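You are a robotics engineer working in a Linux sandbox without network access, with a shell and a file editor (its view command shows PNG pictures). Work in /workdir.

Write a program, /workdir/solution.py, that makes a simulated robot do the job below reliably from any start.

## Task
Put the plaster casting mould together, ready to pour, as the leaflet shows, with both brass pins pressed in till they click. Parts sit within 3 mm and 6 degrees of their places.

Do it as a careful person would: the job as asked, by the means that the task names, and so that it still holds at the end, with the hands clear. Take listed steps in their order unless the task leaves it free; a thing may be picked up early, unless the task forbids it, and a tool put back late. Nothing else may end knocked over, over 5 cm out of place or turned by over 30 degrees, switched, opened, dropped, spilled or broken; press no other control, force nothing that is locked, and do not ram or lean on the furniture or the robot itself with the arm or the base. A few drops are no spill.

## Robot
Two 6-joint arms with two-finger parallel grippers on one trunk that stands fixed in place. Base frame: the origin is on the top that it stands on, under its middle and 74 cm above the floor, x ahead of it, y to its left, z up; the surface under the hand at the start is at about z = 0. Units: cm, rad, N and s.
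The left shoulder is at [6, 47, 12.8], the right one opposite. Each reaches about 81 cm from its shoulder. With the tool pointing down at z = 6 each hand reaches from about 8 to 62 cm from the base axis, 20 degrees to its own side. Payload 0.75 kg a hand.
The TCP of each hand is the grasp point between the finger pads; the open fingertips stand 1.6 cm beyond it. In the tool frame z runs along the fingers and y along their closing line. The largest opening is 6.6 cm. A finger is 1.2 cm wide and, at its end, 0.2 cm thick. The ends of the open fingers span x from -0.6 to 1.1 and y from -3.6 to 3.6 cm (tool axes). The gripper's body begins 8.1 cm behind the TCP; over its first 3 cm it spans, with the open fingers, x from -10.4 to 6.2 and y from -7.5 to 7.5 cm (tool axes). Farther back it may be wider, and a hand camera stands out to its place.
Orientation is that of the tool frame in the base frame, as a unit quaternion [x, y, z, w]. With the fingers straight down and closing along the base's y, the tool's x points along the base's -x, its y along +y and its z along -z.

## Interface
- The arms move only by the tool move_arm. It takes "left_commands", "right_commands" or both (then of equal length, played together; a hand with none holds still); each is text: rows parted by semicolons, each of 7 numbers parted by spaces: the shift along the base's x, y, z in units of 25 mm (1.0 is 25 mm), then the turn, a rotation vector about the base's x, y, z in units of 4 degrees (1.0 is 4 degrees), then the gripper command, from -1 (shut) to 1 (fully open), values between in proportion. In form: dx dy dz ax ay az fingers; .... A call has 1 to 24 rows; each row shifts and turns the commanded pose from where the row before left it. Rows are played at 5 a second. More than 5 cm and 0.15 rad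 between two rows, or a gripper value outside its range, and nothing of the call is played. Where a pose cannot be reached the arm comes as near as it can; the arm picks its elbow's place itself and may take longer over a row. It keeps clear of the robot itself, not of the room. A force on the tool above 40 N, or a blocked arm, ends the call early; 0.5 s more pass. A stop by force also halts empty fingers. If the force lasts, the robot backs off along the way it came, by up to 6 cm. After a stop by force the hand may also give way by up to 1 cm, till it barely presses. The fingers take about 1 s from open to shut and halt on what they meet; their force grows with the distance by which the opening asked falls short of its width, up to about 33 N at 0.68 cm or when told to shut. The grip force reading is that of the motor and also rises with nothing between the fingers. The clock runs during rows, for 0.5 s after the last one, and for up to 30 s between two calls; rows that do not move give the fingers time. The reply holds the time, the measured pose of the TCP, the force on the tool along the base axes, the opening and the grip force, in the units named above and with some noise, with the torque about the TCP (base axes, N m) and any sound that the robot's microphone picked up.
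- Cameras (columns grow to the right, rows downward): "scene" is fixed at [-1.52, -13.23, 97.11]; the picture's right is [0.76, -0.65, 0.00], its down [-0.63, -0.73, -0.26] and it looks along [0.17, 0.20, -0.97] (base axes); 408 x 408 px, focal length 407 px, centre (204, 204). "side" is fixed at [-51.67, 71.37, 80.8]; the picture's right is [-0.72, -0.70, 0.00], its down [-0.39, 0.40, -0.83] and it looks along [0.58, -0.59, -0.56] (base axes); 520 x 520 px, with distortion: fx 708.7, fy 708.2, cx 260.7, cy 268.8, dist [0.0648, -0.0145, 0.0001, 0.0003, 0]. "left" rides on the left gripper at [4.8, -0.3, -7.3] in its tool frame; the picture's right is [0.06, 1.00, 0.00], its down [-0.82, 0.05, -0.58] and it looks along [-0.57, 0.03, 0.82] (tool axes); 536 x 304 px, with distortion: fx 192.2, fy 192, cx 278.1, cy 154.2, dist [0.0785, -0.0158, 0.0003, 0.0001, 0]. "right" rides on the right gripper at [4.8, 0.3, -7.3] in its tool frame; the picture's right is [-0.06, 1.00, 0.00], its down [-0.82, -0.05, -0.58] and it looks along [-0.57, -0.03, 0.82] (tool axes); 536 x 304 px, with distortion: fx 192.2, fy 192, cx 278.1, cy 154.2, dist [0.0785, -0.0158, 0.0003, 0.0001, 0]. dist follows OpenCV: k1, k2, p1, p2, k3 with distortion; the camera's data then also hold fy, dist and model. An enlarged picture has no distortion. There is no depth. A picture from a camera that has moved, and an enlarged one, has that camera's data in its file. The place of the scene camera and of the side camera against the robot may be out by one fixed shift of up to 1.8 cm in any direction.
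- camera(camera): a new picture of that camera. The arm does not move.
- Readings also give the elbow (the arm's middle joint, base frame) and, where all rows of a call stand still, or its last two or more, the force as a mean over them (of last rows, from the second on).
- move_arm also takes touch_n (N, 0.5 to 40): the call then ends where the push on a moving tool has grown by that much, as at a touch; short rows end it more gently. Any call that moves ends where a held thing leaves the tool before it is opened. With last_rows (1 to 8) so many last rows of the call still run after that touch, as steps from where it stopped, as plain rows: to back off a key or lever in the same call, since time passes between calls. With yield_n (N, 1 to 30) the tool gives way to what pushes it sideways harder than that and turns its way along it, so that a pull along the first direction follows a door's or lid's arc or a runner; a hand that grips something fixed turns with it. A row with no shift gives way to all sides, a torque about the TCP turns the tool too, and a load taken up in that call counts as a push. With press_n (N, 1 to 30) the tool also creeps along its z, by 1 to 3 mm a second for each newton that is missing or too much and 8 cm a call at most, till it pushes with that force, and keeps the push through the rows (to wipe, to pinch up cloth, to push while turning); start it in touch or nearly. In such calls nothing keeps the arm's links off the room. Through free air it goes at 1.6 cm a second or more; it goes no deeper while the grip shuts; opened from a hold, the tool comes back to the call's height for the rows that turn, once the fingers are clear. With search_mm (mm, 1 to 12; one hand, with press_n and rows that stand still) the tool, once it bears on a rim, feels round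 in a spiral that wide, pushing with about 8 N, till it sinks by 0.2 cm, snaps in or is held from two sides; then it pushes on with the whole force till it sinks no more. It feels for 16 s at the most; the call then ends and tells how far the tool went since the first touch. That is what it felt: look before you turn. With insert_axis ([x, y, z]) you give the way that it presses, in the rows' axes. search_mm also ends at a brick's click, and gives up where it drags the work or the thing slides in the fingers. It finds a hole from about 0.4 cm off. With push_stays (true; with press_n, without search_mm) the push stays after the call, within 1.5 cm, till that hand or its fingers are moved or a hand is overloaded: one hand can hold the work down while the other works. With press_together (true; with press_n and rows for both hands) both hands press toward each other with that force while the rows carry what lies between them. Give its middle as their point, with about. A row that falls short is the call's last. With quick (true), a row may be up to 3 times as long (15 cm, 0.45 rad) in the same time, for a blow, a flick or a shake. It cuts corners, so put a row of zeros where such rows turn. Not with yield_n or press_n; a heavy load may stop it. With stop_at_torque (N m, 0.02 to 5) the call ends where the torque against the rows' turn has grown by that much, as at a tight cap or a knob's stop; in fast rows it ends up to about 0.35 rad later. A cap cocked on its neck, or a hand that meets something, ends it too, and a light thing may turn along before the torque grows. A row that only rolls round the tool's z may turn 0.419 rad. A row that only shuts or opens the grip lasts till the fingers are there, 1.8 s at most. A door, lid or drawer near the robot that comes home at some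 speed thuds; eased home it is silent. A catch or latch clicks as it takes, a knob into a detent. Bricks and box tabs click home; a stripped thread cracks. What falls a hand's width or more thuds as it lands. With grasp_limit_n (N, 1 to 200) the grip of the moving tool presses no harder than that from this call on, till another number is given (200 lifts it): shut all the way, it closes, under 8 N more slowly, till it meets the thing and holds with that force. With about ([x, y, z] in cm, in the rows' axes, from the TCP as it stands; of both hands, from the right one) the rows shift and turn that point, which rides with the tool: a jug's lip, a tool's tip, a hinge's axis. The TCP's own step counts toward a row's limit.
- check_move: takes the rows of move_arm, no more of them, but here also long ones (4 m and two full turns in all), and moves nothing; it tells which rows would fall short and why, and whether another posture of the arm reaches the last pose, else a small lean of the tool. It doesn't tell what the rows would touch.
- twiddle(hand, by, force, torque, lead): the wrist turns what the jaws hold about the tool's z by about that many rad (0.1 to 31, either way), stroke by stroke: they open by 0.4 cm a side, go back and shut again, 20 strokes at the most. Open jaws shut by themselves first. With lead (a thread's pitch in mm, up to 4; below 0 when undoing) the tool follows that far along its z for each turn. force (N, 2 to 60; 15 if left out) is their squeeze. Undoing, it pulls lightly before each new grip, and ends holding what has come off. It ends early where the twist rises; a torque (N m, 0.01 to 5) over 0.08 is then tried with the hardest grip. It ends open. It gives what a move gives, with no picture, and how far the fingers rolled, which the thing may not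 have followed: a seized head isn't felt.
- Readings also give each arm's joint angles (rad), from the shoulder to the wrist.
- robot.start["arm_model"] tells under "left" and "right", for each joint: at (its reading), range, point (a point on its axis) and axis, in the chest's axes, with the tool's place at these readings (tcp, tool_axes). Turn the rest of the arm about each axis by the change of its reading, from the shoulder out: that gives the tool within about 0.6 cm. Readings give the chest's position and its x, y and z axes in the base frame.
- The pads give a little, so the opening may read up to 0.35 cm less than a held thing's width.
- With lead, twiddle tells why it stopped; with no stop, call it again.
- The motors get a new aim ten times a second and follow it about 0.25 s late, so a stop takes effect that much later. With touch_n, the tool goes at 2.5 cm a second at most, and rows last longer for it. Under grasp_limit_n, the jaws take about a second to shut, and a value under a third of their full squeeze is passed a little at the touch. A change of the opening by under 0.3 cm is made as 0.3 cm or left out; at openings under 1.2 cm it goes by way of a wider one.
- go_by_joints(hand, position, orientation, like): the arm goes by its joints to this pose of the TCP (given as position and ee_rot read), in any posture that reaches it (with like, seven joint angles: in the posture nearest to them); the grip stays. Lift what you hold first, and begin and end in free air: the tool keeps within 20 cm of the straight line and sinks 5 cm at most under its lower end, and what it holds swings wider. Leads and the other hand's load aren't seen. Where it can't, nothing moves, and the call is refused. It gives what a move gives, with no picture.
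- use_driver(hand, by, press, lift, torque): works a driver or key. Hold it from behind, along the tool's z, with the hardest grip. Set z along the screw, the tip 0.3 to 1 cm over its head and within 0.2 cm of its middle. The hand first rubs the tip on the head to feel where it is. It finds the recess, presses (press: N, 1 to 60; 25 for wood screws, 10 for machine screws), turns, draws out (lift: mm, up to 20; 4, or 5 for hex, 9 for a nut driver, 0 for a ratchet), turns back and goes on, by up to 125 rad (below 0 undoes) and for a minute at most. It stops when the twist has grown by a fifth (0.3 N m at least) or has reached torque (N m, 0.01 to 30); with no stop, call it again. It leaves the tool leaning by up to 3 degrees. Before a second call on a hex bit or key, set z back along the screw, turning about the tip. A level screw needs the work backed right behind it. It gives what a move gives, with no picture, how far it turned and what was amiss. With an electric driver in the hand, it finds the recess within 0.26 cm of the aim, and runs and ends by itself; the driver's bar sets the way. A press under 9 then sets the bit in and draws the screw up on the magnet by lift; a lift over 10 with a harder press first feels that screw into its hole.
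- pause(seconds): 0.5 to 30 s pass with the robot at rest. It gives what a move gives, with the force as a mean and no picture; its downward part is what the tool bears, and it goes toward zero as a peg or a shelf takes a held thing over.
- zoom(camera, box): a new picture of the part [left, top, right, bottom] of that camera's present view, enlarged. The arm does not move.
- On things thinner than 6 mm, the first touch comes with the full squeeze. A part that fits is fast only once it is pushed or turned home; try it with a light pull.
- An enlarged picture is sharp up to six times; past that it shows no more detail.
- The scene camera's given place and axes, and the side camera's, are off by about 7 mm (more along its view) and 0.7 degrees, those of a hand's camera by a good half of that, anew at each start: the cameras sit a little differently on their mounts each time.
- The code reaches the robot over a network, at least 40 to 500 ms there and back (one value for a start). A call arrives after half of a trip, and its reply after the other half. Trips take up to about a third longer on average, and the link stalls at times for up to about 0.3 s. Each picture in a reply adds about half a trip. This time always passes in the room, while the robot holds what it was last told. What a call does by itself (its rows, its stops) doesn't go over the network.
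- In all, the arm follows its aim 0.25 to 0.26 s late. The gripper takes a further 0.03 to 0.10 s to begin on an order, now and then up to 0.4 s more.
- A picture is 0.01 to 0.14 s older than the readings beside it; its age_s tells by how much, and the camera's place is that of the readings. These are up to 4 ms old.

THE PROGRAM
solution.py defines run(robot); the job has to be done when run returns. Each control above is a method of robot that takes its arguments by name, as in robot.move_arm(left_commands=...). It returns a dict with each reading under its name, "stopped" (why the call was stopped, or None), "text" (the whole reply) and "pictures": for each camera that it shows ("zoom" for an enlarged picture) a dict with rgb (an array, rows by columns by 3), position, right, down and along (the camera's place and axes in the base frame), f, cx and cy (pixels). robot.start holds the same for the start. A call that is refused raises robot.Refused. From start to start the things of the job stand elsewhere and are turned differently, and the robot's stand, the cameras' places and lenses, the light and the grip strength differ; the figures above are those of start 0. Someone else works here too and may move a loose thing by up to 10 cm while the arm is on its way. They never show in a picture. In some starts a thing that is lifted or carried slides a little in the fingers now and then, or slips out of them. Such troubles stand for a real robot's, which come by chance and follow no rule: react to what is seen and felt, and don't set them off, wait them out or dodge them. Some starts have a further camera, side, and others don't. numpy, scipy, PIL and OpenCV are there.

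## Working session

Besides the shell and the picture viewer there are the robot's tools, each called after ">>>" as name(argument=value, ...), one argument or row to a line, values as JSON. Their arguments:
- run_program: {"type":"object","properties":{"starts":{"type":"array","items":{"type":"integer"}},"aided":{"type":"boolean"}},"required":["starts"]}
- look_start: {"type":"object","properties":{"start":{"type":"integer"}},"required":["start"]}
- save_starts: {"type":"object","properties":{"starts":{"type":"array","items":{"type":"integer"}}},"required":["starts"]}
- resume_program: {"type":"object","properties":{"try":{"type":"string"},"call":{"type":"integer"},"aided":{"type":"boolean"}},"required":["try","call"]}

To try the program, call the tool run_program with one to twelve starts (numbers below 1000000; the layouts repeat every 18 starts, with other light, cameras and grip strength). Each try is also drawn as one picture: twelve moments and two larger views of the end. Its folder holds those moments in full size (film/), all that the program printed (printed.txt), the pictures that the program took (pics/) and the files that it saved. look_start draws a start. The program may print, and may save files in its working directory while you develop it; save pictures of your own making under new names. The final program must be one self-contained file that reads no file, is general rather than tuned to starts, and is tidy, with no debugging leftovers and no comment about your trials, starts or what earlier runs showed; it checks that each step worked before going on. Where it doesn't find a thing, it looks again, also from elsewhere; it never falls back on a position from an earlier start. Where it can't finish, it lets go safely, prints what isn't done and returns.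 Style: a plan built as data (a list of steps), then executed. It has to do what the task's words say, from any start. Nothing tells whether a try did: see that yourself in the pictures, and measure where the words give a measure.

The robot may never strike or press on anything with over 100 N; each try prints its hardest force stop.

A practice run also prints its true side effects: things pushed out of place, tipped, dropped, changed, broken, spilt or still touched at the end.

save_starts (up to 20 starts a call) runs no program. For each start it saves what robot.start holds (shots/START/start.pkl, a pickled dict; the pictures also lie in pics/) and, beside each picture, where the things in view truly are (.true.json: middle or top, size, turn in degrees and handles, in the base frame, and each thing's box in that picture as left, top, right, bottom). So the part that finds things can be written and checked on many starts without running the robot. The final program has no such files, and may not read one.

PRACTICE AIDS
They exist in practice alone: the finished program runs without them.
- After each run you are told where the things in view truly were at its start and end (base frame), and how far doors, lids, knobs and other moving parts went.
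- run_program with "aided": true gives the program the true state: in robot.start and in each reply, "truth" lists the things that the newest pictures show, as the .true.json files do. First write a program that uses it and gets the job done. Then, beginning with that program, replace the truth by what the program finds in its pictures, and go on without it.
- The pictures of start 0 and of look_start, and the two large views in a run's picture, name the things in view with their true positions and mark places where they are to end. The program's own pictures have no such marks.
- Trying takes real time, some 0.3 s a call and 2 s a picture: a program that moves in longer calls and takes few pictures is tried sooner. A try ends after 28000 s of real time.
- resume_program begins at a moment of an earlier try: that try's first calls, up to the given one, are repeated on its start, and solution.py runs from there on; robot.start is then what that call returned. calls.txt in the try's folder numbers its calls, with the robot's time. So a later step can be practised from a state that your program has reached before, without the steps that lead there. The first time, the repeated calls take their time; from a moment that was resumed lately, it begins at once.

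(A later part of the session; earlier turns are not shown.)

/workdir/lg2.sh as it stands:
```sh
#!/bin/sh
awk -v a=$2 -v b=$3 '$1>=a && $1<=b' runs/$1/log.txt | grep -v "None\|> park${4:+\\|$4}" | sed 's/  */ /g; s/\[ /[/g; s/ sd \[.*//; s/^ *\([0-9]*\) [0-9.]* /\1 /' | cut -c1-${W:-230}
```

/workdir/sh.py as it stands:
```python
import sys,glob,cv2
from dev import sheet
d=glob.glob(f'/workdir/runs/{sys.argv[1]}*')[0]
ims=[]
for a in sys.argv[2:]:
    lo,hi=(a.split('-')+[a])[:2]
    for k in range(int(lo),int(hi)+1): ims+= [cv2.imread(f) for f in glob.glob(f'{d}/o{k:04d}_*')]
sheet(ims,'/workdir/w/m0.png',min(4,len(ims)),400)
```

```bash
cd /workdir && sh lg2.sh 021_start142 362 436 | cut -c1-230 | head -190
```

```text
362 jaws 0.00 -> 3.08
364 o175 left clamp True q0.85 seen1.00 d0 mm [0.1 -0.4 -0.2] deg [0.5 1. 0.7]
364 > put left G([10.36 -2.42 5.69])
364 > travel left P([10. -2.5 15.7] z[-0.48 0.01 -0.88] x[0.88 -0.01 -0.48])
367 o176 left clamp True q0.75 seen0.75 d0 mm [0.3 0. 0.1] deg [0. -0.4 0.4]
367 o176 left half True q0.78 seen0.10 d0 mm [-0.1 -0.3 0.3] deg [-0.1 0. 0.1]
367 o176 left half True q0.75 seen0.15 d3 mm [0.4 0.9 0.6] deg [0.1 -0. 0.1]
368 o176 scene foot True q0.82 seen0.07 d0 mm [-0.1 -0. 0. ] deg [-0. -0. -0.]
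368 o177 scene half True q0.68 seen0.19 d0 mm [0.1 0.1 0. ] deg [-0. -0.1 0. ]
368 o177 scene clamp True q0.67 seen0.07 d2 mm [0.6 0.6 0.2] deg [0.2 -0.2 -0.1]
369 o178 side foot True q0.78 seen0.23 d0 mm [-0.1 -0. -0. ] deg [0. -0. -0.]
369 o179 side half True q0.61 seen0.97 d0 mm [-0. -0.1 -0.1] deg [0. 0. -0.]
369 o179 side half True q0.74 seen0.03 d2 mm [-0.1 0.2 0.3] deg [-0.1 0. 0.2]
369 o180 side clamp True q0.87 seen0.93 d13 mm [1.1 0.1 1.9] deg [-0.1 1.7 -0.1]
378 settle 9 calls miss mm [-2.8 -0.4 0.9] 0.4deg
379 o181 left clamp True q0.73 seen0.93 d18 mm [0. -0.3 2.6] deg [-0.3 -5.4 0.1]
379 o181 left half True q0.71 seen0.06 d2 mm [0.3 -0.4 0.2] deg [-0. -0. 0.]
379 o181 left half True q0.64 seen0.13 d0 mm [0.2 0.1 0.1] deg [0. 0. 0.]
388 settle 9 calls miss mm [-8.5 -0.7 -0.1] 0.6deg
389 o182 left clamp True q0.67 seen0.67 d1 mm [0.4 -0.3 -0. ] deg [-0.1 -0.1 -0. ]
389 o182 left half True q0.72 seen0.06 d4 mm [0.6 -0.3 -0.3] deg [-0.1 0. -0. ]
389 o182 left half True q0.64 seen0.13 d4 mm [0.5 0.4 -0.3] deg [0.1 -0. 0.1]
398 settle 9 calls miss mm [-5.9 -0.4 0.7] 0.8deg
398 HELD clamp left true-believed [5. -0.3 4. ] ray [-0.8 -0.01 -0.6 ] closing [-0.03 -1. -0.02] tilt 27 vs 0.5 axis [-0. -0.01 1. ]
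401 push 1.27 lim 5 -> 1.89 -2,0,-3.0|-6,-4,15 -5,0,-7.8|-7,-4,12 -5,1,-18.9|-8,-3,9
401 > let_go left foot@[15.5 -2.4 2.6]
402 jaws 4.00 -> 3.96
404 > inspect left clamp@[9.3 -2.4 9.5]
404 > travel left P([15.2 -2.3 15. ] z[-0.64 0. -0.77] x[-0.77 0. 0.64]) 6.60
407 jaws 6.60 -> 6.31
408 o183 left half False q0.18 seen0.97 d0 mm [0.2 0.1 -0.1] deg [-0.1 -0. -0.1]
408 o184 left half False q0.08 seen0.95 d1 mm [0.5 0. -0.1] deg [0. -0. 0.1]
408 o185 left clamp True q0.91 seen0.69 d2 mm [0.8 -0.4 -0.8] deg [-0. -0.3 -0.3]
408 o186 left clamp False q0.08 seen0.57 d3 mm [2.1 -0. -0.9] deg [0. -0.1 -0.4]
408 > travel left P([11.1 4.8 12.8] z[-0.15 -0.85 -0.5 ] x[-0.09 -0.49 0.87]) 6.60
409 jaws 6.60 -> 6.56
410 o188 left half False q0.13 seen0.74 d1 mm [-0.5 -0.6 0.9] deg [-0.1 -0. -0.1]
410 o190 left clamp True q0.84 seen0.34 d0 mm [-0.5 -0.2 -0. ] deg [0. 0. -0.2]
410 o191 left clamp False q0.13 seen0.75 d15 mm [-6.4 0.9 -0.4] deg [0. 0.5 1.8]
410 > travel left P([15.2 -2.3 15. ] z[-0.64 0. -0.77] x[-0.77 0. 0.64]) 6.60
412 jaws 6.60 -> 6.56
413 o191 left funnel True q0.94 seen0.15 d1 mm [1.2 -0.5 0.2] deg [-0. -0.1 0.1]
413 o192 left half False q0.16 seen0.95 d10 mm [-1.5 -0.4 0.7] deg [0.1 -0.1 0.2]
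413 o193 left half False q0.14 seen0.98 d8 mm [0.8 1.6 1.4] deg [0. 0.1 -0. ]
413 o194 left clamp True q0.90 seen0.89 d0 mm [0.1 0.1 0.1] deg [0.1 -0.2 -0.2]
413 > forget clamp@[10.3 -2.4 7.7]
413 TROUBLE the clamp has not stayed where it was put
413 > take_stock
413 > get_clear right
413 > get_clear left
414 > survey
426 o197 scene funnel True q0.85 seen1.00 d1 mm [0.2 0.2 0. ] deg [-0. -0. 0.]
426 o198 scene half False q0.15 seen0.98 d1 mm [-0. 0.3 0. ] deg [-0. -0. 0.1]
426 o199 scene half False q0.13 seen0.90 d0 mm [-0.1 -0. -0. ] deg [0. -0. -0.]
426 o200 scene collar True q0.82 seen1.00 d1 mm [0.2 0.2 0.2] deg [0.1 -0.1 0. ]
426 o201 scene clamp True q0.73 seen1.00 d1 mm [0.2 0.1 0.1] deg [-0. 0. -0.]
426 > forget half@[15.4 -5.8 9.1]
426 > forget half@[15.4 1.1 9.1]
426 identify half [-4.6 37.3 0.8] 0.17
426 identify half [13.9 -2.4 4. ] 0.20
426 identify half [38. 41.3 0.8] 0.21
426 identify half [34.1 -18.3 0.8] 0.25
426 identify half [5.5 -8.6 0.8] 0.34
426 identify half [0.7 5.6 0.8] 0.19
426 identify half [26.1 46.2 0.8] 0.17
426 identify half [36.6 35. 0.8] 0.16
426 identify half [7.3 -32.2 0.8] 0.21
426 identify half [16.4 -6.1 4. ] 0.49
426 identify half [24.6 -8.3 0.8] 0.18
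426 identify half [1.1 5. 0.8] 0.16
426 identify half [1.2 40.2 0.8] 0.12
426 identify half [38.8 44.8 0.8] 0.19
426 o202 scene half True q0.49 seen1.00 d0 mm [0.1 0.1 -0.4] deg [0. 0. 0.]
426 adopt half@[17.8 -5.8 9.6] tilt 0
426 identify half [6.6 -31.2 0.8] 0.27
426 identify half [30.5 -7.3 0.8] 0.43
426 identify half [32.2 35.6 0.8] 0.26
426 identify half [39.3 -17.8 0.8] 0.33
426 identify half [0.2 31.1 0.8] 0.26
426 identify half [26.9 1.1 0.8] 0.52
426 identify half [25.2 40.4 0.8] 0.35
426 identify clamp [4.2 -8.6 0.8] 0.85
426 o203 scene clamp True q0.89 seen1.00 d0 mm [0.3 0.1 -1.3] deg [0. -0.5 0. ]
426 tell_apart scene clamp@[4.3 -8.6 1.3] [0.98 -0.05 0.18] -> [0.98 -0.05 0.18] 
426 adopt clamp@[4.3 -8.6 1.3] tilt 80
431 o204 side foot False q0.22 seen0.51 d1 mm [0.1 0.2 0.1] deg [0. 0. -0.]
431 o205 side funnel True q0.81 seen1.00 d1 mm [0.2 0.2 0.1] deg [-0.1 0. -0.1]
431 o206 side collar True q0.76 seen1.00 d2 mm [0.1 -0.3 0.7] deg [0. -0.2 0.1]
431 o207 side clamp True q0.82 seen0.98 d0 mm [0. 0.1 0.1] deg [-0. 0. -0.]
431 o208 side pin False q0.04 seen0.62 d0 mm [0. -0. -0.] deg [-0. -0.1 -0. ]
431 o209 side pin False q0.03 seen0.66 d0 mm [0. 0.1 0.1] deg [-0. 0. 0.]
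431 o210 side half True q0.56 seen0.97 d0 mm [0.4 0.1 -1.4] deg [0.2 0.1 -0.1]
431 o211 side clamp True q0.86 seen1.00 d1 mm [-0.5 -0.2 -0.2] deg [-0.1 0.1 -0.4]
431 identify half [34.6 -28.3 0.8] 0.19
431 identify half [37.2 -5.6 0.8] 0.19
431 identify half [34.5 -20.8 0.8] 0.34
431 identify half [-0.2 27.3 0.8] 0.23
431 identify half [20.2 31.1 0.8] 0.17
431 identify half [-4.5 43.2 0.8] 0.23
431 identify half [30.7 42.1 0.8] 0.19
431 identify half [-5.7 41.4 0.8] 0.24
431 identify half [34.6 -20.4 0.8] 0.37
431 identify half [-3.4 25.7 0.8] 0.38
431 identify half [34.7 -12.9 0.8] 0.27
431 identify half [32.1 28.5 0.8] 0.16
431 identify half [26.8 -12.3 0.8] 0.19
431 identify half [24.3 28.7 0.8] 0.14
431 identify half [20.2 33.3 0.8] 0.32
431 identify half [34.3 37.7 0.8] 0.29
431 identify half [-4.7 48.7 0.8] 0.30
431 identify half [-1.5 -6.9 0.8] 0.21
431 identify half [-0.9 -25.3 0.8] 0.52
431 identify half [26.3 38.1 0.8] 0.30
431 identify half [8.3 32.2 0.8] 0.46
432 identify half [8.3 32.2 0.8] 0.27
432 > search [half]
432 > travel right P([18.5 -2. 19.2] z[-0.34 0. -0.94] x[-0.94 0. 0.34]) 6.60
434 jaws 6.60 -> 6.38
435 o213 right funnel True q0.87 seen1.00 d1 mm [0.6 0. -0.5] deg [0.1 -0.1 0.1]
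435 o214 right clamp True q0.89 seen1.00 d0 mm [0.5 0.1 -0.1] deg [0. -0.1 -0.2]
435 o215 right pin False q0.00 seen0.66 d0 mm [0. -0. -0.] deg [0. 0. -0.]
435 o216 right pin False q0.07 seen0.66 d0 mm [0. -0. 0.] deg [0. 0. 0.]
435 o217 right half True q0.54 seen1.00 d2 mm [-0.4 0.3 0.2] deg [-0.4 0. 0.1]
435 o218 right clamp True q0.76 seen0.43 d0 mm [0.2 0.2 -0.3] deg [-0. 0.1 0.1]
435 identify half [26.3 -7. 0.8] 0.23
435 identify half [35.7 -11.2 0.8] 0.22
435 identify half [31.8 5.3 0.8] 0.15
435 identify half [33. -1. 0.8] 0.19
435 identify half [16.7 1.6 4. ] 0.44
435 identify half [16.9 12.5 0.8] 0.06
435 identify half [25.9 3. 0.8] 0.22
435 o219 right half True q0.44 seen0.98 d0 mm [0. -0. 0.] deg [-0. -0. -0.]
435 adopt half@[17. 1.5 9.2] tilt 1
435 > travel right P([18.1 -3.6 15.8] z[-0.11 0.63 -0.77] x[-0.13 0.75 0.64]) 6.60
436 jaws 6.60 -> 6.38
```

```bash
cd /workdir && cat src/50_*.py
```

```text
# ------------------------------------------------------------------ the lie of the table

CELL = 0.25
MAP_X, MAP_Y = np.arange(-20, 95, CELL), np.arange(-80, 80, CELL)
MAP_POINTS = grid(MAP_X, MAP_Y).reshape(len(MAP_X), len(MAP_Y), 2)
WORK_AREA = np.array([(-7, -56), (78, 50)])
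POLE = Shape([lathe([(4.5, 0), (4.5, 9)], sides=16),
              np.vstack([ring(2.6, 9, sides=12), ring(3.2, 70, (-14, 0), sides=12)])], step=5)
PEDESTAL = Shape([lathe([(10.5, 0), (10.5, 2.2)], sides=16), lathe([(6.5, 0), (6.5, 17)], sides=16)], step=5)
LEAFLET_STAND = Shape([[(x, y, z) for x in (-21, 21) for y, z in ((-9.65, 0), (-9.65, 0.5), (5.4, 26.5), (9.7, 0))]],
                      step=5)
CLOTH_TINT = ((-2.0, -0.15), (-1.0, 2.0))


def map_cells(points):
    return tuple(np.clip(np.rint((points[..., k] - axis[0]) / CELL).astype(int), 0, len(axis) - 1)
                 for k, axis in enumerate((MAP_X, MAP_Y)))


def raise_heights(heights, shape, pose):
    for solid, planes in zip(shape.solids, shape.planes):
        rows, cols = map_cells(moved(pose, solid))
        part = np.s_[rows.min():rows.max() + 1, cols.min():cols.max() + 1]
        planes = planes @ inverse(pose)
        rise = np.where(np.abs(planes[:, 2]) < 1e-6, 1e-6, planes[:, 2])
        levels = (0.03 * (1 - rise ** 2) - planes[:, 3] - MAP_POINTS[part] @ planes[:, :2].T) / rise
        top, bottom = levels[..., rise > 0].min(-1), levels[..., rise < 0].max(-1)
        heights[part] = np.maximum(heights[part], np.where(top >= bottom, top, 0))


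class Terrain:
    """A height map that tells how much room there is round points."""
    REACHES = np.array([-1, 0, 1, 2, 3, 4, 6, 8, 12, 16, 22, 30])

    def __init__(self, heights):
        self.heights = heights
        kernels = [cv2.getStructuringElement(form, (3, 3)) for form in (cv2.MORPH_CROSS, cv2.MORPH_RECT)]
        grown = itertools.accumulate(range(self.REACHES[-1]), lambda h, k: cv2.dilate(h, kernels[k % 2]),
                                     initial=heights)
        layers = [layer for k, layer in enumerate(grown) if k in self.REACHES]
        self.layers = np.stack([cv2.erode(heights, kernels[0])] + layers, -1)
        self.least = np.r_[-np.inf, (self.REACHES[:-1] + 0.5) * CELL].astype(np.float32)

    def room(self, points):
        above = points[..., 2:].astype(np.float32) - self.layers[map_cells(points)]
        return np.maximum(above, self.least).min(-1)


# ------------------------------------------------------------------ the things on it, and the cameras

GOOD_MATCH, NO_MATCH = 0.42, 0.28
SEARCHES = {  # for the parts that have no colour of their own: ways to lie, likeliest first, and the match needed
    HALF: [([(down, ALL_ROUND) for down in (-Z, (0.2, 0, -1))], 0.44),
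           ([(down, ALL_ROUND) for down in ((0.1, 0.2, -1), (0.1, -0.2, -1), (-0.2, 0, -1))], 0.44),
           (HALF.rests[1:], 0.58)],
    COLLAR: [(COLLAR.rests[::2], 0.5), ([((0.3, 0, -1), ALL_ROUND)], 0.5), (COLLAR.rests[1:2], 0.6)]}


class Thing(Node):
    def __init__(self, kind, local, parent=None):
        super().__init__(local, parent)
        self.kind, self.goal, self.presses, self.shunts, self.clicked = kind, None, 0, 0, False
        self.match, self.doubted, self.ambiguous, self.outlooks = 1.0, False, bool(kind.lookalikes), []

    @property
    def middle(self):
        return moved(self.pose, self.kind.shape.centre)

    @property
    def bottom(self):
        return moved(self.pose, self.kind.shape.corners)[:, 2].min()

    @property
    def item(self):
        return self.kind.shape, self.pose

    def may_have_moved(self, shifts, turns):
        self.loosen(spread(shifts, turns), shift(self.middle))


class Camera(Node):
    def __init__(self, robot, name, arm=None):
        picture = robot.start["pictures"][name]
        self.robot, self.name, self.white = robot, name, None
        self.size, self.lens = np.array(picture["rgb"].shape[1::-1]), View.of(picture)
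        super().__init__(inverse(arm.pose) @ self.lens.pose if arm else self.lens.pose, arm)

    def current(self, view):
        view.pose, view.white = self.pose, self.white
        return view

    def picture(self):
        return self.current(View.of(self.robot.camera(camera=self.name)["pictures"][self.name]))

    def close_up(self, point, reach):
        """A picture that shows at least `reach` round a point, enlarged unless the camera rides on a hand."""
        if self.parent:
            return self.picture()
        lens = self.current(self.lens)
        half = np.clip(reach * lens.pixels_per_cm(point), self.size[0] / 12, self.size.min() / 2 - 1)
        middle = np.clip(lens.project(point) + (self.size - lens.size) / 2, half + 0.5, self.size - half - 0.5)
        reply = self.robot.zoom(camera=self.name, box=np.r_[middle - half, middle + half].tolist())
        return self.current(View.of(reply["pictures"]["zoom"]))

    def mosaic(self):
        """The whole work area in one sharp picture."""
        view = self.picture()
        detail = view.pixels_per_cm(np.r_[WORK_AREA.mean(0), 0])
        whole, side = view.cut((0, 0), view.size, 8.5 / detail), self.size[0] * detail / 8.5
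        area = view.project(np.insert(grid(*np.linspace(*WORK_AREA, 20).T), 2, 0, axis=1))
        area = area[view.contains(area)]
        counts = np.ceil(np.ptp(area, axis=0) / side).astype(int)
        for pixel in grid(*map(np.linspace, area.min(0) + side / 2, area.max(0) - side / 2, counts)):
            if np.any(np.abs(area - pixel).max(1) < side / 2):
                spot = view.on_level(pixel, 0)
                whole.paste(self.close_up(spot, 0.52 * side / view.pixels_per_cm(spot)))
        return whole


class World:
    """All that is known of the things. `places` lists for each part where it belongs on the foot."""

    def __init__(self, robot, places):
        self.belief, self.things, self.mirages, self.places = Belief(), [], [], places
        self.cloth, self.unseen = np.zeros((2, *MAP_POINTS.shape[:2]), bool)
        self.arms = [self.belief.add(Arm(robot, name), spread(0.012, 0.04)) for name in ("right", "left")]
        self.fixed = [self.belief.add(Camera(robot, name), spread(1.3, 0.012))
                      for name in ("scene", "side") if name in robot.start["pictures"]]
        for arm in self.arms:
            arm.camera = self.belief.add(Camera(robot, arm.name, arm), spread((0.25, 0.25, 0.5), 0.005))
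            self.observe_fingers(arm, arm.camera.lens)

    def all_of(self, kind):
        return [thing for thing in self.things if thing.kind is kind]

    @property
    def foot(self):
        return self.all_of(FOOT)[0]

    @property
    def board(self):
        return self.all_of(BOARD)[0]

    @property
    def is_calibrated(self):
        return any(arm.calibrated for arm in self.arms)

    def is_over_foot(self, thing):
        return np.all(np.abs(moved(inverse(self.foot.pose), thing.middle)[:2]) < FOOT.shape.corners.max(0)[:2])

    def fixtures(self):
        return [(POLE, np.eye(4))] + [(PEDESTAL, shift(arm.shoulder * (1, 1, 0))) for arm in self.arms]

    def heights(self, without=()):
        heights = np.zeros(MAP_POINTS.shape[:2], np.float32)
        for thing in self.things:
            if thing not in without and thing.parent not in self.arms:
                raise_heights(heights, LEAFLET_STAND if thing.kind is LEAFLET else thing.kind.shape, thing.pose)
            if thing.kind is BOARD:
                for *seat, radius in SEATS[PIN] + SEATS[FUNNEL]:
                    heights[np.linalg.norm(MAP_POINTS - moved(thing.pose, seat)[:2], axis=2) < radius] = seat[2]
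        return heights

    def ground(self):
        """The heights of all that loose parts can lie on."""
        return self.heights([thing for thing in self.things if thing.kind not in (BOARD, FOOT) and not thing.goal])

    def heaps(self):
        """The heights allowed for cloth, and for whatever may lie out of sight where no part is known to be."""
        unknown = self.unseen.astype(np.uint8)
        for thing in self.things:
            if thing.kind in PARTS and thing.parent is None:
                cell = map_cells(thing.middle)
                cv2.circle(unknown, (int(cell[1]), int(cell[0])), int((thing.kind.shape.radius + 5) / CELL), 0, -1)
        return np.minimum(2 * CELL * cv2.distanceTransform(unknown | self.cloth, cv2.DIST_L2, 3), 12)

    def obstacles(self, without=()):
        heights = np.maximum(self.heights(without), self.heaps())
        if not self.is_calibrated:
            heights = cv2.dilate(heights, np.ones((17, 17))) + 1.0
        for item in self.fixtures():
            raise_heights(heights, *item)
        return heights

    def screens(self, camera, without=()):
        """All that may stand in a camera's way to some things. The board itself hides only what lies beside it."""
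        beside = any(thing.kind in PARTS and thing.bottom < BOARD_TOP / 2 for thing in without)
        screens = [(thing.kind.shape if beside else thing.kind.tinted, thing.pose, 0.04 * (thing.kind in PARTS))
                   for thing in self.things if thing not in without]
        for arm in self.arms:
            frames = arm.frames(arm.q + arm.offsets)
            screens += [(*item, 0.06) for item in arm.fingers(FINGERS)]
            if arm is not camera.parent:
                screens += [(PALM, frames[5], 0.3), (LINK, frames[1], 0.3), (LINK, frames[2], 0.3)]
        return screens + [(POLE, np.eye(4), 0.0)]

    # -------------------------------------------------------------- following things that are known

    def align(self, camera, view, node, items, screens, detail):
        """Lay items that ride on a node over a picture. Gives the motion, and what to tell the belief."""
        view = camera.current(view)
        edges = expected_edges(view, items, screens)
        if edges.weights.sum() < 25:
            return None, None
        about = edges.points.mean(0)
        slopes = self.belief.slopes(node, about, camera)
        doubt = self.belief.doubt(slopes) + spread(0.025, 0.003)
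        found = register(view, items, doubt, about, screens, detail)
        return twisted(found.closest, about), (slopes, doubt, found.twist, found.covariance)

    def observe(self, camera, view, thing, enough=GOOD_MATCH):
        """Correct the belief by a picture of a thing. Tells whether it is there, or None if that cannot be told."""
        screens = self.screens(camera, [thing])
        motion, news = self.align(camera, view, thing, [thing.item], screens, thing.kind.detail)
        if motion is None:
            return None
        score, seen = quality(view, thing.kind, motion @ thing.pose, screens)
        _, doubt, twist, _ = news
        if score < enough or twist @ np.linalg.solve(doubt, twist) > 40:
            return None if seen < 0.4 or NO_MATCH < score < enough else False
        self.belief.absorb(*news)
        if thing.kind is FOOT and seen > 0.5:
            on, _ = tint_spots(camera.current(view), *thing.item, screens)
            camera.white = np.median(sample(view.rgb, on[None])[0], axis=0).astype(np.float32)
        return True

    def refit(self, camera, view, thing, leeways, at, guesses=(), ceiling=1.0):
        """Observe a thing that may have slid or tipped, or be at another guess, taking the least leeway that fits.

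        A match that is better than `ceiling` earns no more leeway.
        """
        screens, known, options = self.screens(camera, [thing]), self.belief.covariance, []
        for (level, leeway), (rank, guess) in itertools.product(enumerate(leeways), enumerate([thing.local, *guesses])):
            thing.local, self.belief.covariance = guess, known.copy()
            thing.loosen(leeway, thing.pose @ at)
            motion, news = self.align(camera, view, thing, [thing.item], screens, thing.kind.detail)
            sound = motion is not None and news[2] @ np.linalg.solve(news[1], news[2]) < 25
            score = quality(view, thing.kind, motion @ thing.pose, screens)[0] if sound else 0.0
            merit = max(min(score, ceiling), GOOD_MATCH) - 0.04 * level - 0.03 * (rank > 0)
            options.append((merit, max(score, GOOD_MATCH), guess, self.belief.covariance))
        _, thing.match, thing.local, self.belief.covariance = max(options, key=lambda option: option[0])
        return self.observe(camera, view, thing)

    def tell_apart(self, camera, view, thing):
        """Settle by a picture which way round a thing lies, if one way matches clearly best."""
        kind, screens, motions = thing.kind, self.screens(camera, [thing]), (np.eye(4), *thing.kind.lookalikes)
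        poses = [fitted_pose(camera.current(view), kind, thing.pose @ m, spread(0.35, 0.08), screens) for m in motions]
        scores = np.array([quality(view, kind, pose, screens)[0] for pose in poses])
        best = scores.argmax()
        if scores[best] > max(scores[0] + 0.05, GOOD_MATCH):
            thing.displace(motions[best])
            thing.may_have_moved(0.35, 0.08)
            self.observe(camera, view, thing)
            self.rest(thing)
        thing.ambiguous = scores[best] < max(np.sort(scores)[-2] + 0.11, 0.65)

    def has_toppled(self, camera, view, kind, pose, without=()):
        """Whether a picture shows a coloured part that should stand at a pose much rather as lying there."""
        middle = moved(pose, kind.shape.centre)
        spot = self.ground_at(camera.current(view), view.project(middle[None]))[0]
        if not kind.tint or np.linalg.norm(spot - middle) > 30:
            return False
        lying, _ = identify(view, kind, spot, [rest for rest in kind.rests if rest[0][2] > -0.9],
                            self.screens(camera, [*without, self.board, self.foot]))
        return lying > max(quality(view, kind, pose, self.screens(camera, without))[0] + 0.12, 0.65)

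    def review(self, camera, view, without=()):
        """Observe all that a picture shows sharply. Gives the loose things that it shows not to be there."""
        return [thing for thing in self.things
                if thing not in without and thing.kind not in (LEAFLET, BOARD) and thing.parent not in self.arms
                and camera.current(view).pixels_per_cm(thing.middle) > 0.7 * thing.kind.detail
                and self.observe(camera, view, thing) is False and not thing.clicked]

    def share_seen(self, lens, pose, thing):
        """How much of a thing a camera would see from a pose."""
        view = View(lens.rgb, pose, lens.f, lens.centre)
        screens = [(*other.item, 0.0) for other in self.things if other is not thing] + [(POLE, np.eye(4), 0.0)]
        return in_sight(view, moved(thing.pose, thing.kind.shape.inner), screens).mean()

    def observe_fingers(self, arm, view):
        """Learn how a hand's camera sits from its open fingers, once two pictures agree on where they are."""
        blades = arm.fingers(BLADES)
        motion, news = self.align(arm.camera, view, arm, blades, [], 8.0)
        if motion is not None and agreement(view, [(shape, motion @ pose) for shape, pose in blades])[0] > 0.6:
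            tip = moved(inverse(arm.camera.pose) @ motion @ arm.pose, TIP)
            if any(np.linalg.norm(tip - earlier) < 0.15 for earlier in arm.tips):
                self.belief.absorb(*news)
            arm.tips.append(tip)

    def look(self, things, cameras):
        """Look at things with cameras. Tells for each whether it is where it is thought to be (None: unseen)."""
        verdicts = [[] for _ in things]
        for camera in cameras:
            points = np.vstack([moved(thing.pose, thing.kind.shape.inner) for thing in things])
            shown = in_sight(camera.current(camera.lens), points, self.screens(camera, things))
            if shown.mean() < 0.05:
                continue
            middle = (points.min(0) + points.max(0)) / 2
            view = camera.close_up(middle, np.linalg.norm(points - middle, axis=1).max() + 2)
            for thing, verdict in zip(things, verdicts):
                verdict.append(self.observe(camera, view, thing))
        return [True if True in verdict else False if False in verdict else None for verdict in verdicts]

    def rest(self, thing):
        """Use that a thing rests on what is under it, and flat where it can."""
        kind = thing.kind
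        ground = self.ground()
        down = -thing.pose[2, :3]
        if kind.is_round and abs(down[2]) < 0.99:
            thing.displace(turn(Z * ((np.arctan2(down[1], down[0]) + SPIN / 2) % SPIN - SPIN / 2)))
        tilt = levelling(kind, thing.pose)
        skin = np.vstack([kind.shape.corners, kind.shape.points])
        points = moved(turn(tilt, thing.middle) @ thing.pose, skin)
        levels = ground[map_cells(points[points[:, 2] < points[:, 2].min() + 0.15])]
        flat = np.ptp(levels) < 0.1 and np.linalg.norm(tilt) < (0.2 if kind.shape.radius < 3 else 0.08)
        if flat or not kind.grasps:
            height = {FOOT: BOARD_TOP, BOARD: 0}.get(kind, np.median(levels)) - points[:, 2].min()
            self.belief.measure(self.belief.slopes(thing, thing.middle)[2:5], np.r_[height, tilt[:2]],
                                (0.03, *[0.04 / kind.shape.radius] * 2))
        else:
            points = moved(thing.pose, skin)
            gaps = points[:, 2] - cv2.erode(ground, np.ones((3, 3)))[map_cells(points)]
            self.belief.measure(self.belief.slopes(thing, points[gaps.argmin()])[2:3], -gaps.min(keepdims=True), 0.4)

    # -------------------------------------------------------------- finding things

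    def missing(self):
        return [kind for kind, count in WANTED.items() if len(self.all_of(kind)) < count]

    def forget(self, thing):
        self.things = [other for other in self.things if thing not in (other, other.parent)]

    def is_free(self, kind, pose):
        """Whether a thing could be there without being in something that is known."""
        points = moved(pose, kind.shape.inner)
        solids = [(thing.kind.tinted, thing.pose, 0.0) for thing in self.things if thing.kind is not LEAFLET]
        solids += [(LEAFLET_STAND, thing.pose @ shift(0, 0, -1), -0.7) for thing in self.all_of(LEAFLET)]
        slack = 0.3 if self.is_calibrated else 2.5
        solids += [(shape, at @ shift(0, 0, -1.6 * slack), -slack) for shape, at in self.fixtures()]
        return kind not in PARTS or all(np.mean(shape.distance(moved(inverse(at), points)) < margin) < 0.25
                                        for shape, at, margin in solids)

    def ground_at(self, view, pixels):
        """Where the rays through pixels meet the mould, or else a level between the table's and the board's."""
        spots = view.on_level(pixels, 0.8)
        if self.all_of(BOARD) and self.all_of(FOOT):
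            mould = [thing for thing in self.things if thing.goal and thing.kind in (HALF, COLLAR)] + [self.foot]
            for level in np.arange(BOARD_TOP + FOOT_TOP, min(18, view.eye[2] - 2), 0.8):
                tops = view.on_level(pixels, level)
                for thing in mould:
                    hit = thing.kind.shape.distance(moved(inverse(thing.pose), tops - 0.4 * Z)) < 0
                    spots[hit] = tops[hit]
        return spots

    def unexplained(self, view):
        """A picture without the edges of the things that are known."""
        edges = expected_edges(view, [thing.item for thing in self.things if thing.kind not in (BOARD, LEAFLET)])
        return View(view.rgb, view.pose, view.f, view.centre, view.white, edges.points)

    def candidates(self, camera, view, kind, rests):
        """Spots in a picture where a thing of some kind may lie, best first."""
        found, kept, screens = [], [], self.screens(camera, self.all_of(BOARD) + self.all_of(FOOT))
        spacing = view.f * (0.12 if kind is HALF else 0.2)
        for spot in self.ground_at(view, grid(*[np.arange(spacing / 3, n + spacing / 2, spacing) for n in view.size])):
            reach = 0.55 * spacing / view.pixels_per_cm(spot)
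            near = np.all(np.abs(spot[:2] - np.clip(spot[:2], *WORK_AREA)) < reach)
            if kind in PARTS:
                near &= BOARD.shape.distance(moved(inverse(self.board.pose), spot[None]))[0] < reach + 16
            if near and (camera.parent is None or np.linalg.norm(spot - view.eye) < 45):
                found += seek(view, kind, ways_to_lie(kind, rests, spot), reach, places=3)
        for _, pose in sorted(found, key=lambda entry: -entry[0]):
            under = np.r_[moved(pose, kind.shape.centre)[:2], moved(pose, kind.shape.corners)[:, 2].min()]
            spot = self.ground_at(view, view.project(under[None]))[0]
            pose = shift(spot - under) @ pose
            apart = all(np.linalg.norm(spot - other) > 0.7 * kind.shape.radius for other in kept)
            if apart and np.all(spot[:2] == np.clip(spot[:2], *WORK_AREA)) and self.is_free(kind, pose) \
                    and in_sight(view, moved(pose, kind.shape.inner), screens).mean() > 0.25:
                kept.append(spot)
                yield spot

    def adopt(self, camera, view, kind, pose, doubt):
        thing = self.belief.add(Thing(kind, pose), np.zeros((6, 6)))
        thing.ride_on(camera)
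        thing.fix(thing.local)
        thing.ride_on(None)
        thing.may_have_moved(doubt, (kind.tilt / 2, kind.tilt / 2, 0.05))
        self.things.append(thing)
        self.observe(camera, view, thing)
        if thing.ambiguous:
            self.tell_apart(camera, view, thing)
        return thing

    def find_seated(self, camera, view, kind, poses):
        """Add things that a picture shows at any of some exact poses."""
        screens = self.screens(camera)
        for pose in poses:
            middle = moved(pose, kind.shape.centre)
            if kind in self.missing() and all(np.linalg.norm(thing.middle - middle) > 1.5 for thing in self.all_of(kind)):
                pose = fitted_pose(view, kind, pose, spread(0.15, 0.03), screens, reach=5)
                score, seen = quality(view, kind, pose, screens)
                if score > 0.55 and seen > 0.3 and not self.has_toppled(camera, view, kind, pose):
                    self.adopt(camera, view, kind, pose, 0.2)

    def find_leaflet(self, camera, view):
        """The leaflet stands behind the board and faces it."""
        options = []
        for spot in grid(np.arange(-15, 16, 3), np.arange(24, 34, 3), [0]):
            tried = [self.board.pose @ shift(spot) @ turn(Z * heading) for heading in np.arange(-20, 21, 2.5) * DEG]
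            for _, pose in seek(view, LEAFLET, tried, 2):
                pose = fitted_pose(view, LEAFLET, pose, spread((1, 1, 0.05), (0.002, 0.002, 0.04)), reach=12)
                options.append((quality(view, LEAFLET, pose, self.screens(camera))[0], pose))
        score, pose = max(options, key=lambda option: option[0], default=(0.0, None))
        if score > NO_MATCH:
            self.things.append(self.belief.add(Thing(LEAFLET, inverse(self.board.pose) @ pose, self.board),
                                               spread(0.5, 0.01)))

    def find(self, camera, view, kind):
        """Add the things of a kind that are missing, as far as a picture shows them."""
        if kind not in self.missing() or (kind not in (BOARD, FOOT) and {BOARD, FOOT} & set(self.missing())):
            return
        view = camera.current(view)
        if kind is LEAFLET:
            return self.find_leaflet(camera, view)
        if kind in PARTS:
            self.find_seated(camera, view, kind, [self.board.pose @ shift(seat[:3]) for seat in SEATS.get(kind, ())]
                             + [self.foot.pose @ place for owner, place in self.places if owner is kind])
        for rests, enough in SEARCHES.get(kind, [(kind.rests, 0.58 if kind in PARTS else 0.44)]):
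            judged, view = [], self.unexplained(view) if kind in SEARCHES else view
            for spot in itertools.islice(self.candidates(camera, view, kind, rests), 7):
                if kind not in self.missing():
                    return
                if camera.parent is None and any(mirage.kind is kind and np.linalg.norm((mirage.middle - spot)[:2]) < 1.5
                                                 for mirage in self.mirages):
                    continue
                screens = self.screens(camera, self.all_of(BOARD) + self.all_of(FOOT))
                score, pose = identify(view, kind, spot, rests, screens)
                if 0.42 < score < 0.72 and view.pixels_per_cm(spot) < 2 * kind.detail and camera.parent is None:
                    closer = camera.close_up(spot, 2 * kind.shape.radius)
                    closer.explained = view.explained
                    score, pose = identify(closer, kind, spot, rests, screens)
                if score > enough + 0.12 and self.is_free(kind, pose):
                    self.rest(self.adopt(camera, view, kind, pose, 1.0))
                elif score > enough:
                    judged.append((score, pose))
            for _, pose in sorted(judged, key=lambda entry: -entry[0]):
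                if kind in self.missing() and self.is_free(kind, pose):
                    self.rest(self.adopt(camera, view, kind, pose, 1.0))
            if kind not in self.missing():
                return

    def map_cloth(self, camera, view):
        """Mark each big patch of cloth colour, and what the picture leaves out away from the board."""
        points = np.insert(MAP_POINTS, 2, 1.5, axis=2)
        cloth = sample(camera.current(view).likeness(CLOTH_TINT), view.project(points)) > 0.5
        for thing in self.all_of(CLAMP) + self.all_of(LEAFLET):
            cloth[cloth] = ~thing.kind.shape.hides(moved(inverse(thing.pose), view.eye),
                                                   moved(inverse(thing.pose), points[cloth] * (1, 1, 0.1)), grow=0.5)
        cloth = cv2.morphologyEx(cloth.astype(np.uint8), cv2.MORPH_OPEN, np.ones((3, 3)))
        cloth = cv2.morphologyEx(cloth, cv2.MORPH_CLOSE, cv2.getStructuringElement(cv2.MORPH_ELLIPSE, (17, 17)))
        _, labels, stats, _ = cv2.connectedComponentsWithStats(cloth)
        self.cloth = (cloth > 0) & (stats[labels, cv2.CC_STAT_AREA] * CELL ** 2 > 25)
        beyond_board = np.abs(moved(inverse(self.board.pose), points)) - BOARD.shape.corners.max(0)
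        self.unseen = ~view.contains(view.project(points)) & (beyond_board[..., :2].max(2) > 5)
```

```bash
cd /workdir && python3 sh.py 021_start142 175-183; cat t33.py | head -40; cat src/40_*.py
```

```text
import pickle,sys,numpy as np
np.set_printoptions(precision=2,suppress=True,linewidth=200)
rec=pickle.load(open(f'runs/{sys.argv[1]}/rec.pkl','rb')); h=sys.argv[4]; kind=sys.argv[5] if len(sys.argv)>5 else None
for k in range(int(sys.argv[2]),int(sys.argv[3])+1):
    n,kw,r=rec[k]
    T=r.get('truth') or []; T=T['things'] if isinstance(T,dict) else T
    tr=[(t['centre'],t['tilt']) for t in T if kind and kind in t['name']]
    if f'{h}_position' in r: print(k,r[f'{h}_position'],np.round(r.get(f'{h}_mean force',r[f'{h}_ft_force'])),r[f'{h}_gripper_width'],r[f'{h}_grip_force'],len(kw.get(f'{h}_commands','').split(';')),tr,[l for l in r['text'].splitlines() if 'heard' in l or 'stopped' in l])
    else: print(k,n,tr)


# ------------------------------------------------------------------ what is known of where things are

class Trouble(Exception):
    """Something did not go as meant."""


class GiveUp(Exception):
    """Going on would do more harm than good."""


def carry_twist(pose):
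    """The matrix that takes a twist in a frame's own axes to one about the origin."""
    rot = pose[:3, :3]
    return np.block([[rot, np.cross(pose[:3, 3], rot.T).T], [np.zeros((3, 3)), rot]])


class Belief:
    """One Kalman filter over the errors of all cameras, joints and things, six to a node."""

    def __init__(self):
        self.nodes, self.covariance = [], np.zeros((0, 0))

    def add(self, node, covariance):
        node.belief, node.slot = self, slice(6 * len(self.nodes), 6 * len(self.nodes) + 6)
        self.nodes.append(node)
        self.covariance = np.pad(self.covariance, (0, 6))
        self.covariance[node.slot, node.slot] = covariance
        return node

    def slopes(self, node, about, seen_from=None):
        """How the errors twist a node about a point, relative to another node or to the room."""
        slopes = np.zeros((6, len(self.covariance)))
        for sign, link in ((1, node), (-1, seen_from)):
            while link is not None:
                slopes[:, link.slot] += sign * link.twists()
                link = link.parent
        return carry_twist(shift(-np.asarray(about))) @ slopes

    def doubt(self, slopes):
        return slopes @ self.covariance @ slopes.T

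    def restate(self, node, slopes):
        """Let a node's errors be from now on these sums of the present ones."""
        change = np.eye(len(self.covariance))
        change[node.slot] = slopes
        self.covariance = change @ self.covariance @ change.T

    def absorb(self, slopes, before, mean, after):
        """Take in that a quantity, with covariance `before`, has turned out as `mean` with covariance `after`."""
        gain = self.covariance @ slopes.T @ np.linalg.inv(before)
        self.covariance -= gain @ (before - after) @ gain.T
        self.covariance = (self.covariance + self.covariance.T) / 2
        for node in self.nodes:
            node.correct(gain[node.slot] @ mean)

    @contextmanager
    def on_trial(self):
        """Take back all that has been learnt meanwhile if trouble shows it to be unsound."""
        covariance, states = self.covariance.copy(), [(node, getattr(node, node.state)) for node in self.nodes]
        try:
            yield
        except Trouble:
            self.covariance = covariance
            for node, state in states:
                setattr(node, node.state, state)
            raise

    def measure(self, slopes, values, noise):
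        noise = np.diag(np.broadcast_to(noise, len(values)) ** 2.0)
        self.absorb(slopes, self.doubt(slopes) + noise, values, np.zeros_like(noise))


class Node:
    """A frame whose pose is estimated, in the room or riding on a parent."""
    state = "local"

    def __init__(self, local, parent=None):
        self.local, self.parent = local, parent

    @property
    def pose(self):
        return self.local if self.parent is None else self.parent.pose @ self.local

    def twists(self):
        return carry_twist(self.pose)

    def correct(self, error):
        self.local = self.local @ twisted(error, np.zeros(3))

    def loosen(self, covariance, at):
        """Allow that it has moved by a twist about the origin of frame `at`, in that frame's axes."""
        into = carry_twist(inverse(self.pose) @ at)
        self.belief.covariance[self.slot, self.slot] += into @ covariance @ into.T

    def ride_on(self, parent):
        pose = self.pose
        self.belief.restate(self, carry_twist(inverse(pose)) @ self.belief.slopes(self, np.zeros(3), parent))
        self.parent, self.local = parent, pose if parent is None else inverse(parent.pose) @ pose

    def fix(self, local):
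        """Take the frame to be at a pose on its parent for certain."""
        self.belief.restate(self, np.zeros((6, len(self.belief.covariance))))
        self.local = local

    def displace(self, motion):
        """Move the frame by a known motion in its own axes."""
        self.belief.restate(self, carry_twist(inverse(motion)) @ np.eye(len(self.belief.covariance))[self.slot])
        self.local = self.local @ motion


# ------------------------------------------------------------------ the arms

JOINT_AXES = (2, 1, 1, 2, 1, 2)
JOINT_STEPS = np.array([(0, 0, 0), (0, 0, 0), (5.955, 0, 30), (0, 0, 20), (0, 0, 10), (0, 0, 20)])
JOINT_RANGE = np.array([(-1.05, 1.32), (-1.2, 1.15), (0.5, 2.95), (-2.95, 2.95), (0.28, 2.12), (-2.97, 2.97)])
PARKED = np.array([-0.45, 0.0, 1.2, 0.0, 1.94, -0.45])
PLAY = np.array([5, 11, 7, 1.6, 1.6, 3]) * 1e-3
SAG = np.array([0, -15, -9, 0, 0, 0]) * 1e-3
STIFFNESS = np.array([70, 220, 200, 35, 70, 10]) * 100.0


class Arm:
    """An arm with soft joints. `q` is what its motors read, `aim` what they are told, `offsets` their errors.

    `leads` tells how far its aim must lead each joint before it moves, backward and forward.
    """
    state, parent = "offsets", None

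    def __init__(self, robot, name):
        self.robot, self.name = robot, name
        side = 1 if name == "right" else -1
        self.signs = np.array([side, 1, 1, side, 1, side])
        self.shoulder = np.array([6, -47 * side, 12.8])
        self.offsets, self.leads, self.ways = np.zeros(6), SAG + np.outer((-1, 1), PLAY), np.zeros(6)
        self.jaws, self.held, self.grasp, self.clicks = 1.0, None, None, 0
        self.calibrated, self.astray, self.failures, self.outlooks, self.tips = False, False, [], [], []
        self.read(robot.start)
        self.aim = self.q

    def frames(self, q):
        """The frame after each joint; the last one is the tool's."""
        angles = q * self.signs
        frames, pose = [], shift(self.shoulder)
        for k, axis in enumerate(JOINT_AXES):
            step = np.tile(shift(JOINT_STEPS[k]), angles.shape[:-1] + (1, 1))
            a, b = (axis + 1) % 3, (axis + 2) % 3
            step[..., a, a] = step[..., b, b] = np.cos(angles[..., k])
            step[..., b, a] = np.sin(angles[..., k])
            step[..., a, b] = -step[..., b, a]
            pose = pose @ step
            frames.append(pose)
        return frames

    def solve(self, poses):
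        """The joint angles that put the tool at poses."""
        wrist = poses[..., :3, 3] - 20 * poses[..., :3, 2] - self.shoulder
        upper, crook = np.hypot(5.955, 30), np.arctan2(5.955, 30)
        bend = np.arccos(np.clip((np.sum(wrist ** 2, -1) - upper ** 2 - 900) / (60 * upper), -1, 1))
        lean = (np.arctan2(np.hypot(wrist[..., 0], wrist[..., 1]), wrist[..., 2])
                - np.arctan2(30 * np.sin(bend), upper + 30 * np.cos(bend)))
        q = np.zeros(poses.shape[:-2] + (6,))
        q[..., 0] = np.arctan2(wrist[..., 1], wrist[..., 0]) * self.signs[0]
        q[..., 1], q[..., 2] = lean - crook, bend + crook
        rot = inverse(self.frames(q)[2]) @ poses
        q[..., 3] = np.arctan2(rot[..., 1, 2], rot[..., 0, 2]) * self.signs[3]
        q[..., 4] = np.arccos(np.clip(rot[..., 2, 2], -1, 1))
        q[..., 5] = np.arctan2(rot[..., 2, 1], -rot[..., 2, 0]) * self.signs[5]
        return q

    def readings_at(self, poses):
        return self.solve(poses) - self.offsets

    def pose_at(self, q):
        return self.frames(q + self.offsets)[5]

    @property
    def pose(self):
        return self.pose_at(self.q)

    def twists(self):
        frames = self.frames(self.q + self.offsets)
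        return np.array([carry_twist(f)[:, 3 + axis] for f, axis in zip(frames, JOINT_AXES)]).T * self.signs

    def correct(self, error):
        self.offsets = self.offsets + error

    def loosen(self, angles):
        self.belief.covariance[self.slot, self.slot] += np.diag(np.broadcast_to(angles, 6) ** 2)

    def fingers(self, shapes):
        return [(shape, self.pose @ shift(0, side * self.width / 2, 0)) for shape, side in zip(shapes, SIDES)]

    def read(self, reply):
        pose = self.frames(np.delete(reply[f"{self.name}_joint angles"], 2))[5]
        pose[:3, 3] = reply[f"{self.name}_position"]
        self.q, self.width = self.solve(pose), reply[f"{self.name}_gripper_width"]
        self.force = np.array(reply.get(f"{self.name}_mean force", reply[f"{self.name}_ft_force"]))
        self.clicks += any(sound in reply["text"] for sound in ("click", "snap"))

    def send(self, aims, rest=2):
        """Play a row for each of the joint aims, then some that stand still."""
        aims = np.array([self.aim, *aims])
        legs = [np.linspace(a, b, 2 + int(size / 1.35))[1:] for a, b, size in zip(aims, aims[1:], self.row_sizes(aims))]
        aims = np.vstack([aims[:1], *legs, np.tile(aims[-1], (rest, 1))])
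        self.loosen(np.sqrt(np.abs(np.diff(aims, axis=0)).sum()) * np.array([4, 4, 4, 8, 8, 8]) * 1e-4)
        while len(aims) > 1:
            poses = self.frames(aims[:25])[5]
            rows = np.c_[np.diff(poses[:, :3, 3], axis=0) / 2.5, rotvec_of(poses[1:] @ inverse(poses[:-1])) / (4 * DEG)]
            text = ";".join(" ".join(f"{value:.5f}" for value in (*row, self.jaws)) for row in rows)
            reply = self.robot.move_arm(**{f"{self.name}_commands": text})
            self.read(reply)
            self.aim, aims = aims[len(rows)], aims[24:]
            if reply["stopped"] or np.abs(self.aim - self.q).max() > 0.25:
                self.aim, self.astray = self.q, True
                raise Trouble(f"the {self.name} arm was stopped: {reply['stopped'] or 'it fell short'}")

    def row_sizes(self, q):
        """How many rows at full pace it takes from each posture to the next."""
        poses = self.frames(q)[5]
        cosines = (np.sum(poses[1:, :3, :3] * poses[:-1, :3, :3], axis=(1, 2)) - 1) / 2
        return np.max([np.linalg.norm(np.diff(poses[:, :3, 3], axis=0), axis=1) / 3.2,
                       np.arccos(np.clip(cosines, -1, 1)) / 0.1, np.abs(np.diff(q, axis=0)).max(1) / 0.12], axis=0)

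    def paced(self, corners, pace):
        """Joint angles, one set a row, along straight legs between corners, starting and ending gently."""
        fine = np.vstack([np.linspace(a, b, 20) for a, b in zip(corners[:-1], corners[1:])])
        covered = np.r_[0, np.cumsum(self.row_sizes(fine))] / pace
        rows = np.arange(int(covered[-1]) + 1 + 2 * (covered[-1] > 1))
        shares = np.cumsum(np.minimum(np.minimum(rows + 1, len(rows) - rows), 3))
        return np.array([np.interp(shares / shares[-1] * covered[-1], covered, joint) for joint in fine.T]).T

    def follow(self, corners, pace=1.0):
        """Pass through joint readings in free air, and learn from the end how far the aims must lead."""
        start, anchor, ways, aims = self.q, self.q, np.zeros(6), []
        for q in self.paced([start, *corners], pace):
            going = np.abs(q - anchor) > 0.0007
            ways, anchor = np.where(going, np.sign(q - anchor), ways), np.where(going, q, anchor)
            aims.append(q + self.lead(ways))
        self.send(aims)
        error, went = self.aim - self.q - self.lead(ways), self.q - start
        if np.abs(went).max() > 0.15:
            self.leads += error * (ways != 0)
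        else:
            self.leads += [ways < 0, ways > 0] * np.where(went * ways > 0.001, 0.6, 1.0) * error
        play = np.clip((self.leads[1] - self.leads[0]) / 2, 0.3 * PLAY, 2 * PLAY)
        self.leads = np.clip(self.leads.mean(0), SAG - 0.03, SAG + 0.03) + np.outer((-1, 1), play)
        self.ways = np.where(ways != 0, ways, self.ways)

    def lead(self, ways):
        """By how much the aims must lead the joints to move them in these directions, or to leave them at rest."""
        return np.select([ways < 0, ways > 0], self.leads, np.clip(self.aim - self.q, *self.leads))

    def glide(self, pose, pace=0.5):
        """Move the tool along a straight line."""
        start = self.pose
        shares = np.linspace(0, 1, 2 + int(gap(start, pose)[0]))[1:]
        corners = self.readings_at(np.array([blend(start, pose, share) for share in shares]))
        if np.abs(np.diff([self.q, *corners], axis=0)).max() > 0.5 or posture_room(corners).min() < -0.04:
            raise Trouble(f"the {self.name} arm cannot go straight there")
        self.follow(corners, pace)

    def slopes_at(self, point):
        """How each joint shifts and turns a point that rides on the tool."""
        return carry_twist(shift(-moved(self.pose, point))) @ self.twists()

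    def settle(self, pose, within, point=TIP):
        """Bring the tool to a pose, trimming with as few joints as will do, since each that moves may overshoot."""
        if gap(pose, self.pose)[0] > 0.3 or gap(pose, self.pose)[1] > 0.03:
            self.glide(pose)
        weights = 1 / np.array([within, within, 1.5 * within, *[0.008 + within / 15] * 3])
        for _ in range(8):
            miss = weights * np.r_[moved(pose, point) - moved(self.pose, point), rotvec_of(pose @ inverse(self.pose))]
            if miss @ miss < 1.5:
                return
            slopes, used = weights[:, None] * self.slopes_at(point), grid(*[(0, 1)] * 6)[1:]
            steps = np.linalg.pinv(slopes * used[:, None]) @ miss
            risks = used * np.where(steps * self.ways > 0, 0.0006, 0.0016) * np.linalg.norm(slopes, axis=0)
            misses = np.sum((steps @ slopes.T - miss) ** 2 + risks ** 2, axis=1)
            if misses.min() > 0.9 * miss @ miss:
                return
            self.follow([self.q + steps[misses.argmin()]])

    def push(self, way, depth, limit, point=TIP, bearing=0.0):
        """Go along a direction by `depth`, or till a click, or till a force of `limit` gets the tool no farther.

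        It bears down meanwhile with a force of `bearing`, tells how far it went, and leaves the arm at ease.
        """
        start, first, gone, force, clicks = self.pose, self.q, 0.0, 0.0, self.clicks
        ways = self.readings_at(shift(min(depth, 1.0) * way) @ start) - first
        lead = self.lead(ways * (np.abs(ways) > 0.001))
        while gone < depth - 0.07 and force <= limit and self.clicks == clicks and np.linalg.norm(self.force) < 34:
            ahead = self.readings_at(shift(min(gone + 0.22, depth) * way) @ start)
            self.send([ahead + lead + (force * way - bearing * Z) @ self.slopes_at(point)[:3] / STIFFNESS])
            before, gone = gone, way @ (moved(self.pose, point) - moved(start, point))
            force = max(force + 3.0 * (gone - before < 0.06) - 3.0 * (gone - before > 0.3), 0.0)
        if force or bearing:
            self.send(self.paced([self.aim, self.q + self.leads.mean(0)], 0.5))
        return gone

    def set_jaws(self, opening):
        jaws = 2 * min(opening, WIDEST) / WIDEST - 1
        if abs(jaws - self.jaws) > 0.01:
            self.jaws = jaws
            self.send([], rest=4)

    def take_over(self, rise):
        """Rise by the joints, so that their aims are known from here on."""
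        aim = np.clip(self.readings_at(shift(0, 0, rise) @ self.pose), *JOINT_RANGE.T)
        pose = self.frames(aim)[5]
        self.read(self.robot.go_by_joints(hand=self.name, position=pose[:3, 3].tolist(),
                                          orientation=Rotation.from_matrix(pose[:3, :3]).as_quat().tolist(),
                                          like=np.insert(aim, 2, 0).tolist()))
        self.aim, self.astray, self.leads = aim, False, SAG + np.outer((-1, 1), PLAY)


def posture_room(q):
    """How far each posture is from the nearest end of a joint's working range."""
    return np.minimum(q - JOINT_RANGE[:, 0], JOINT_RANGE[:, 1] - q).min(-1)
```

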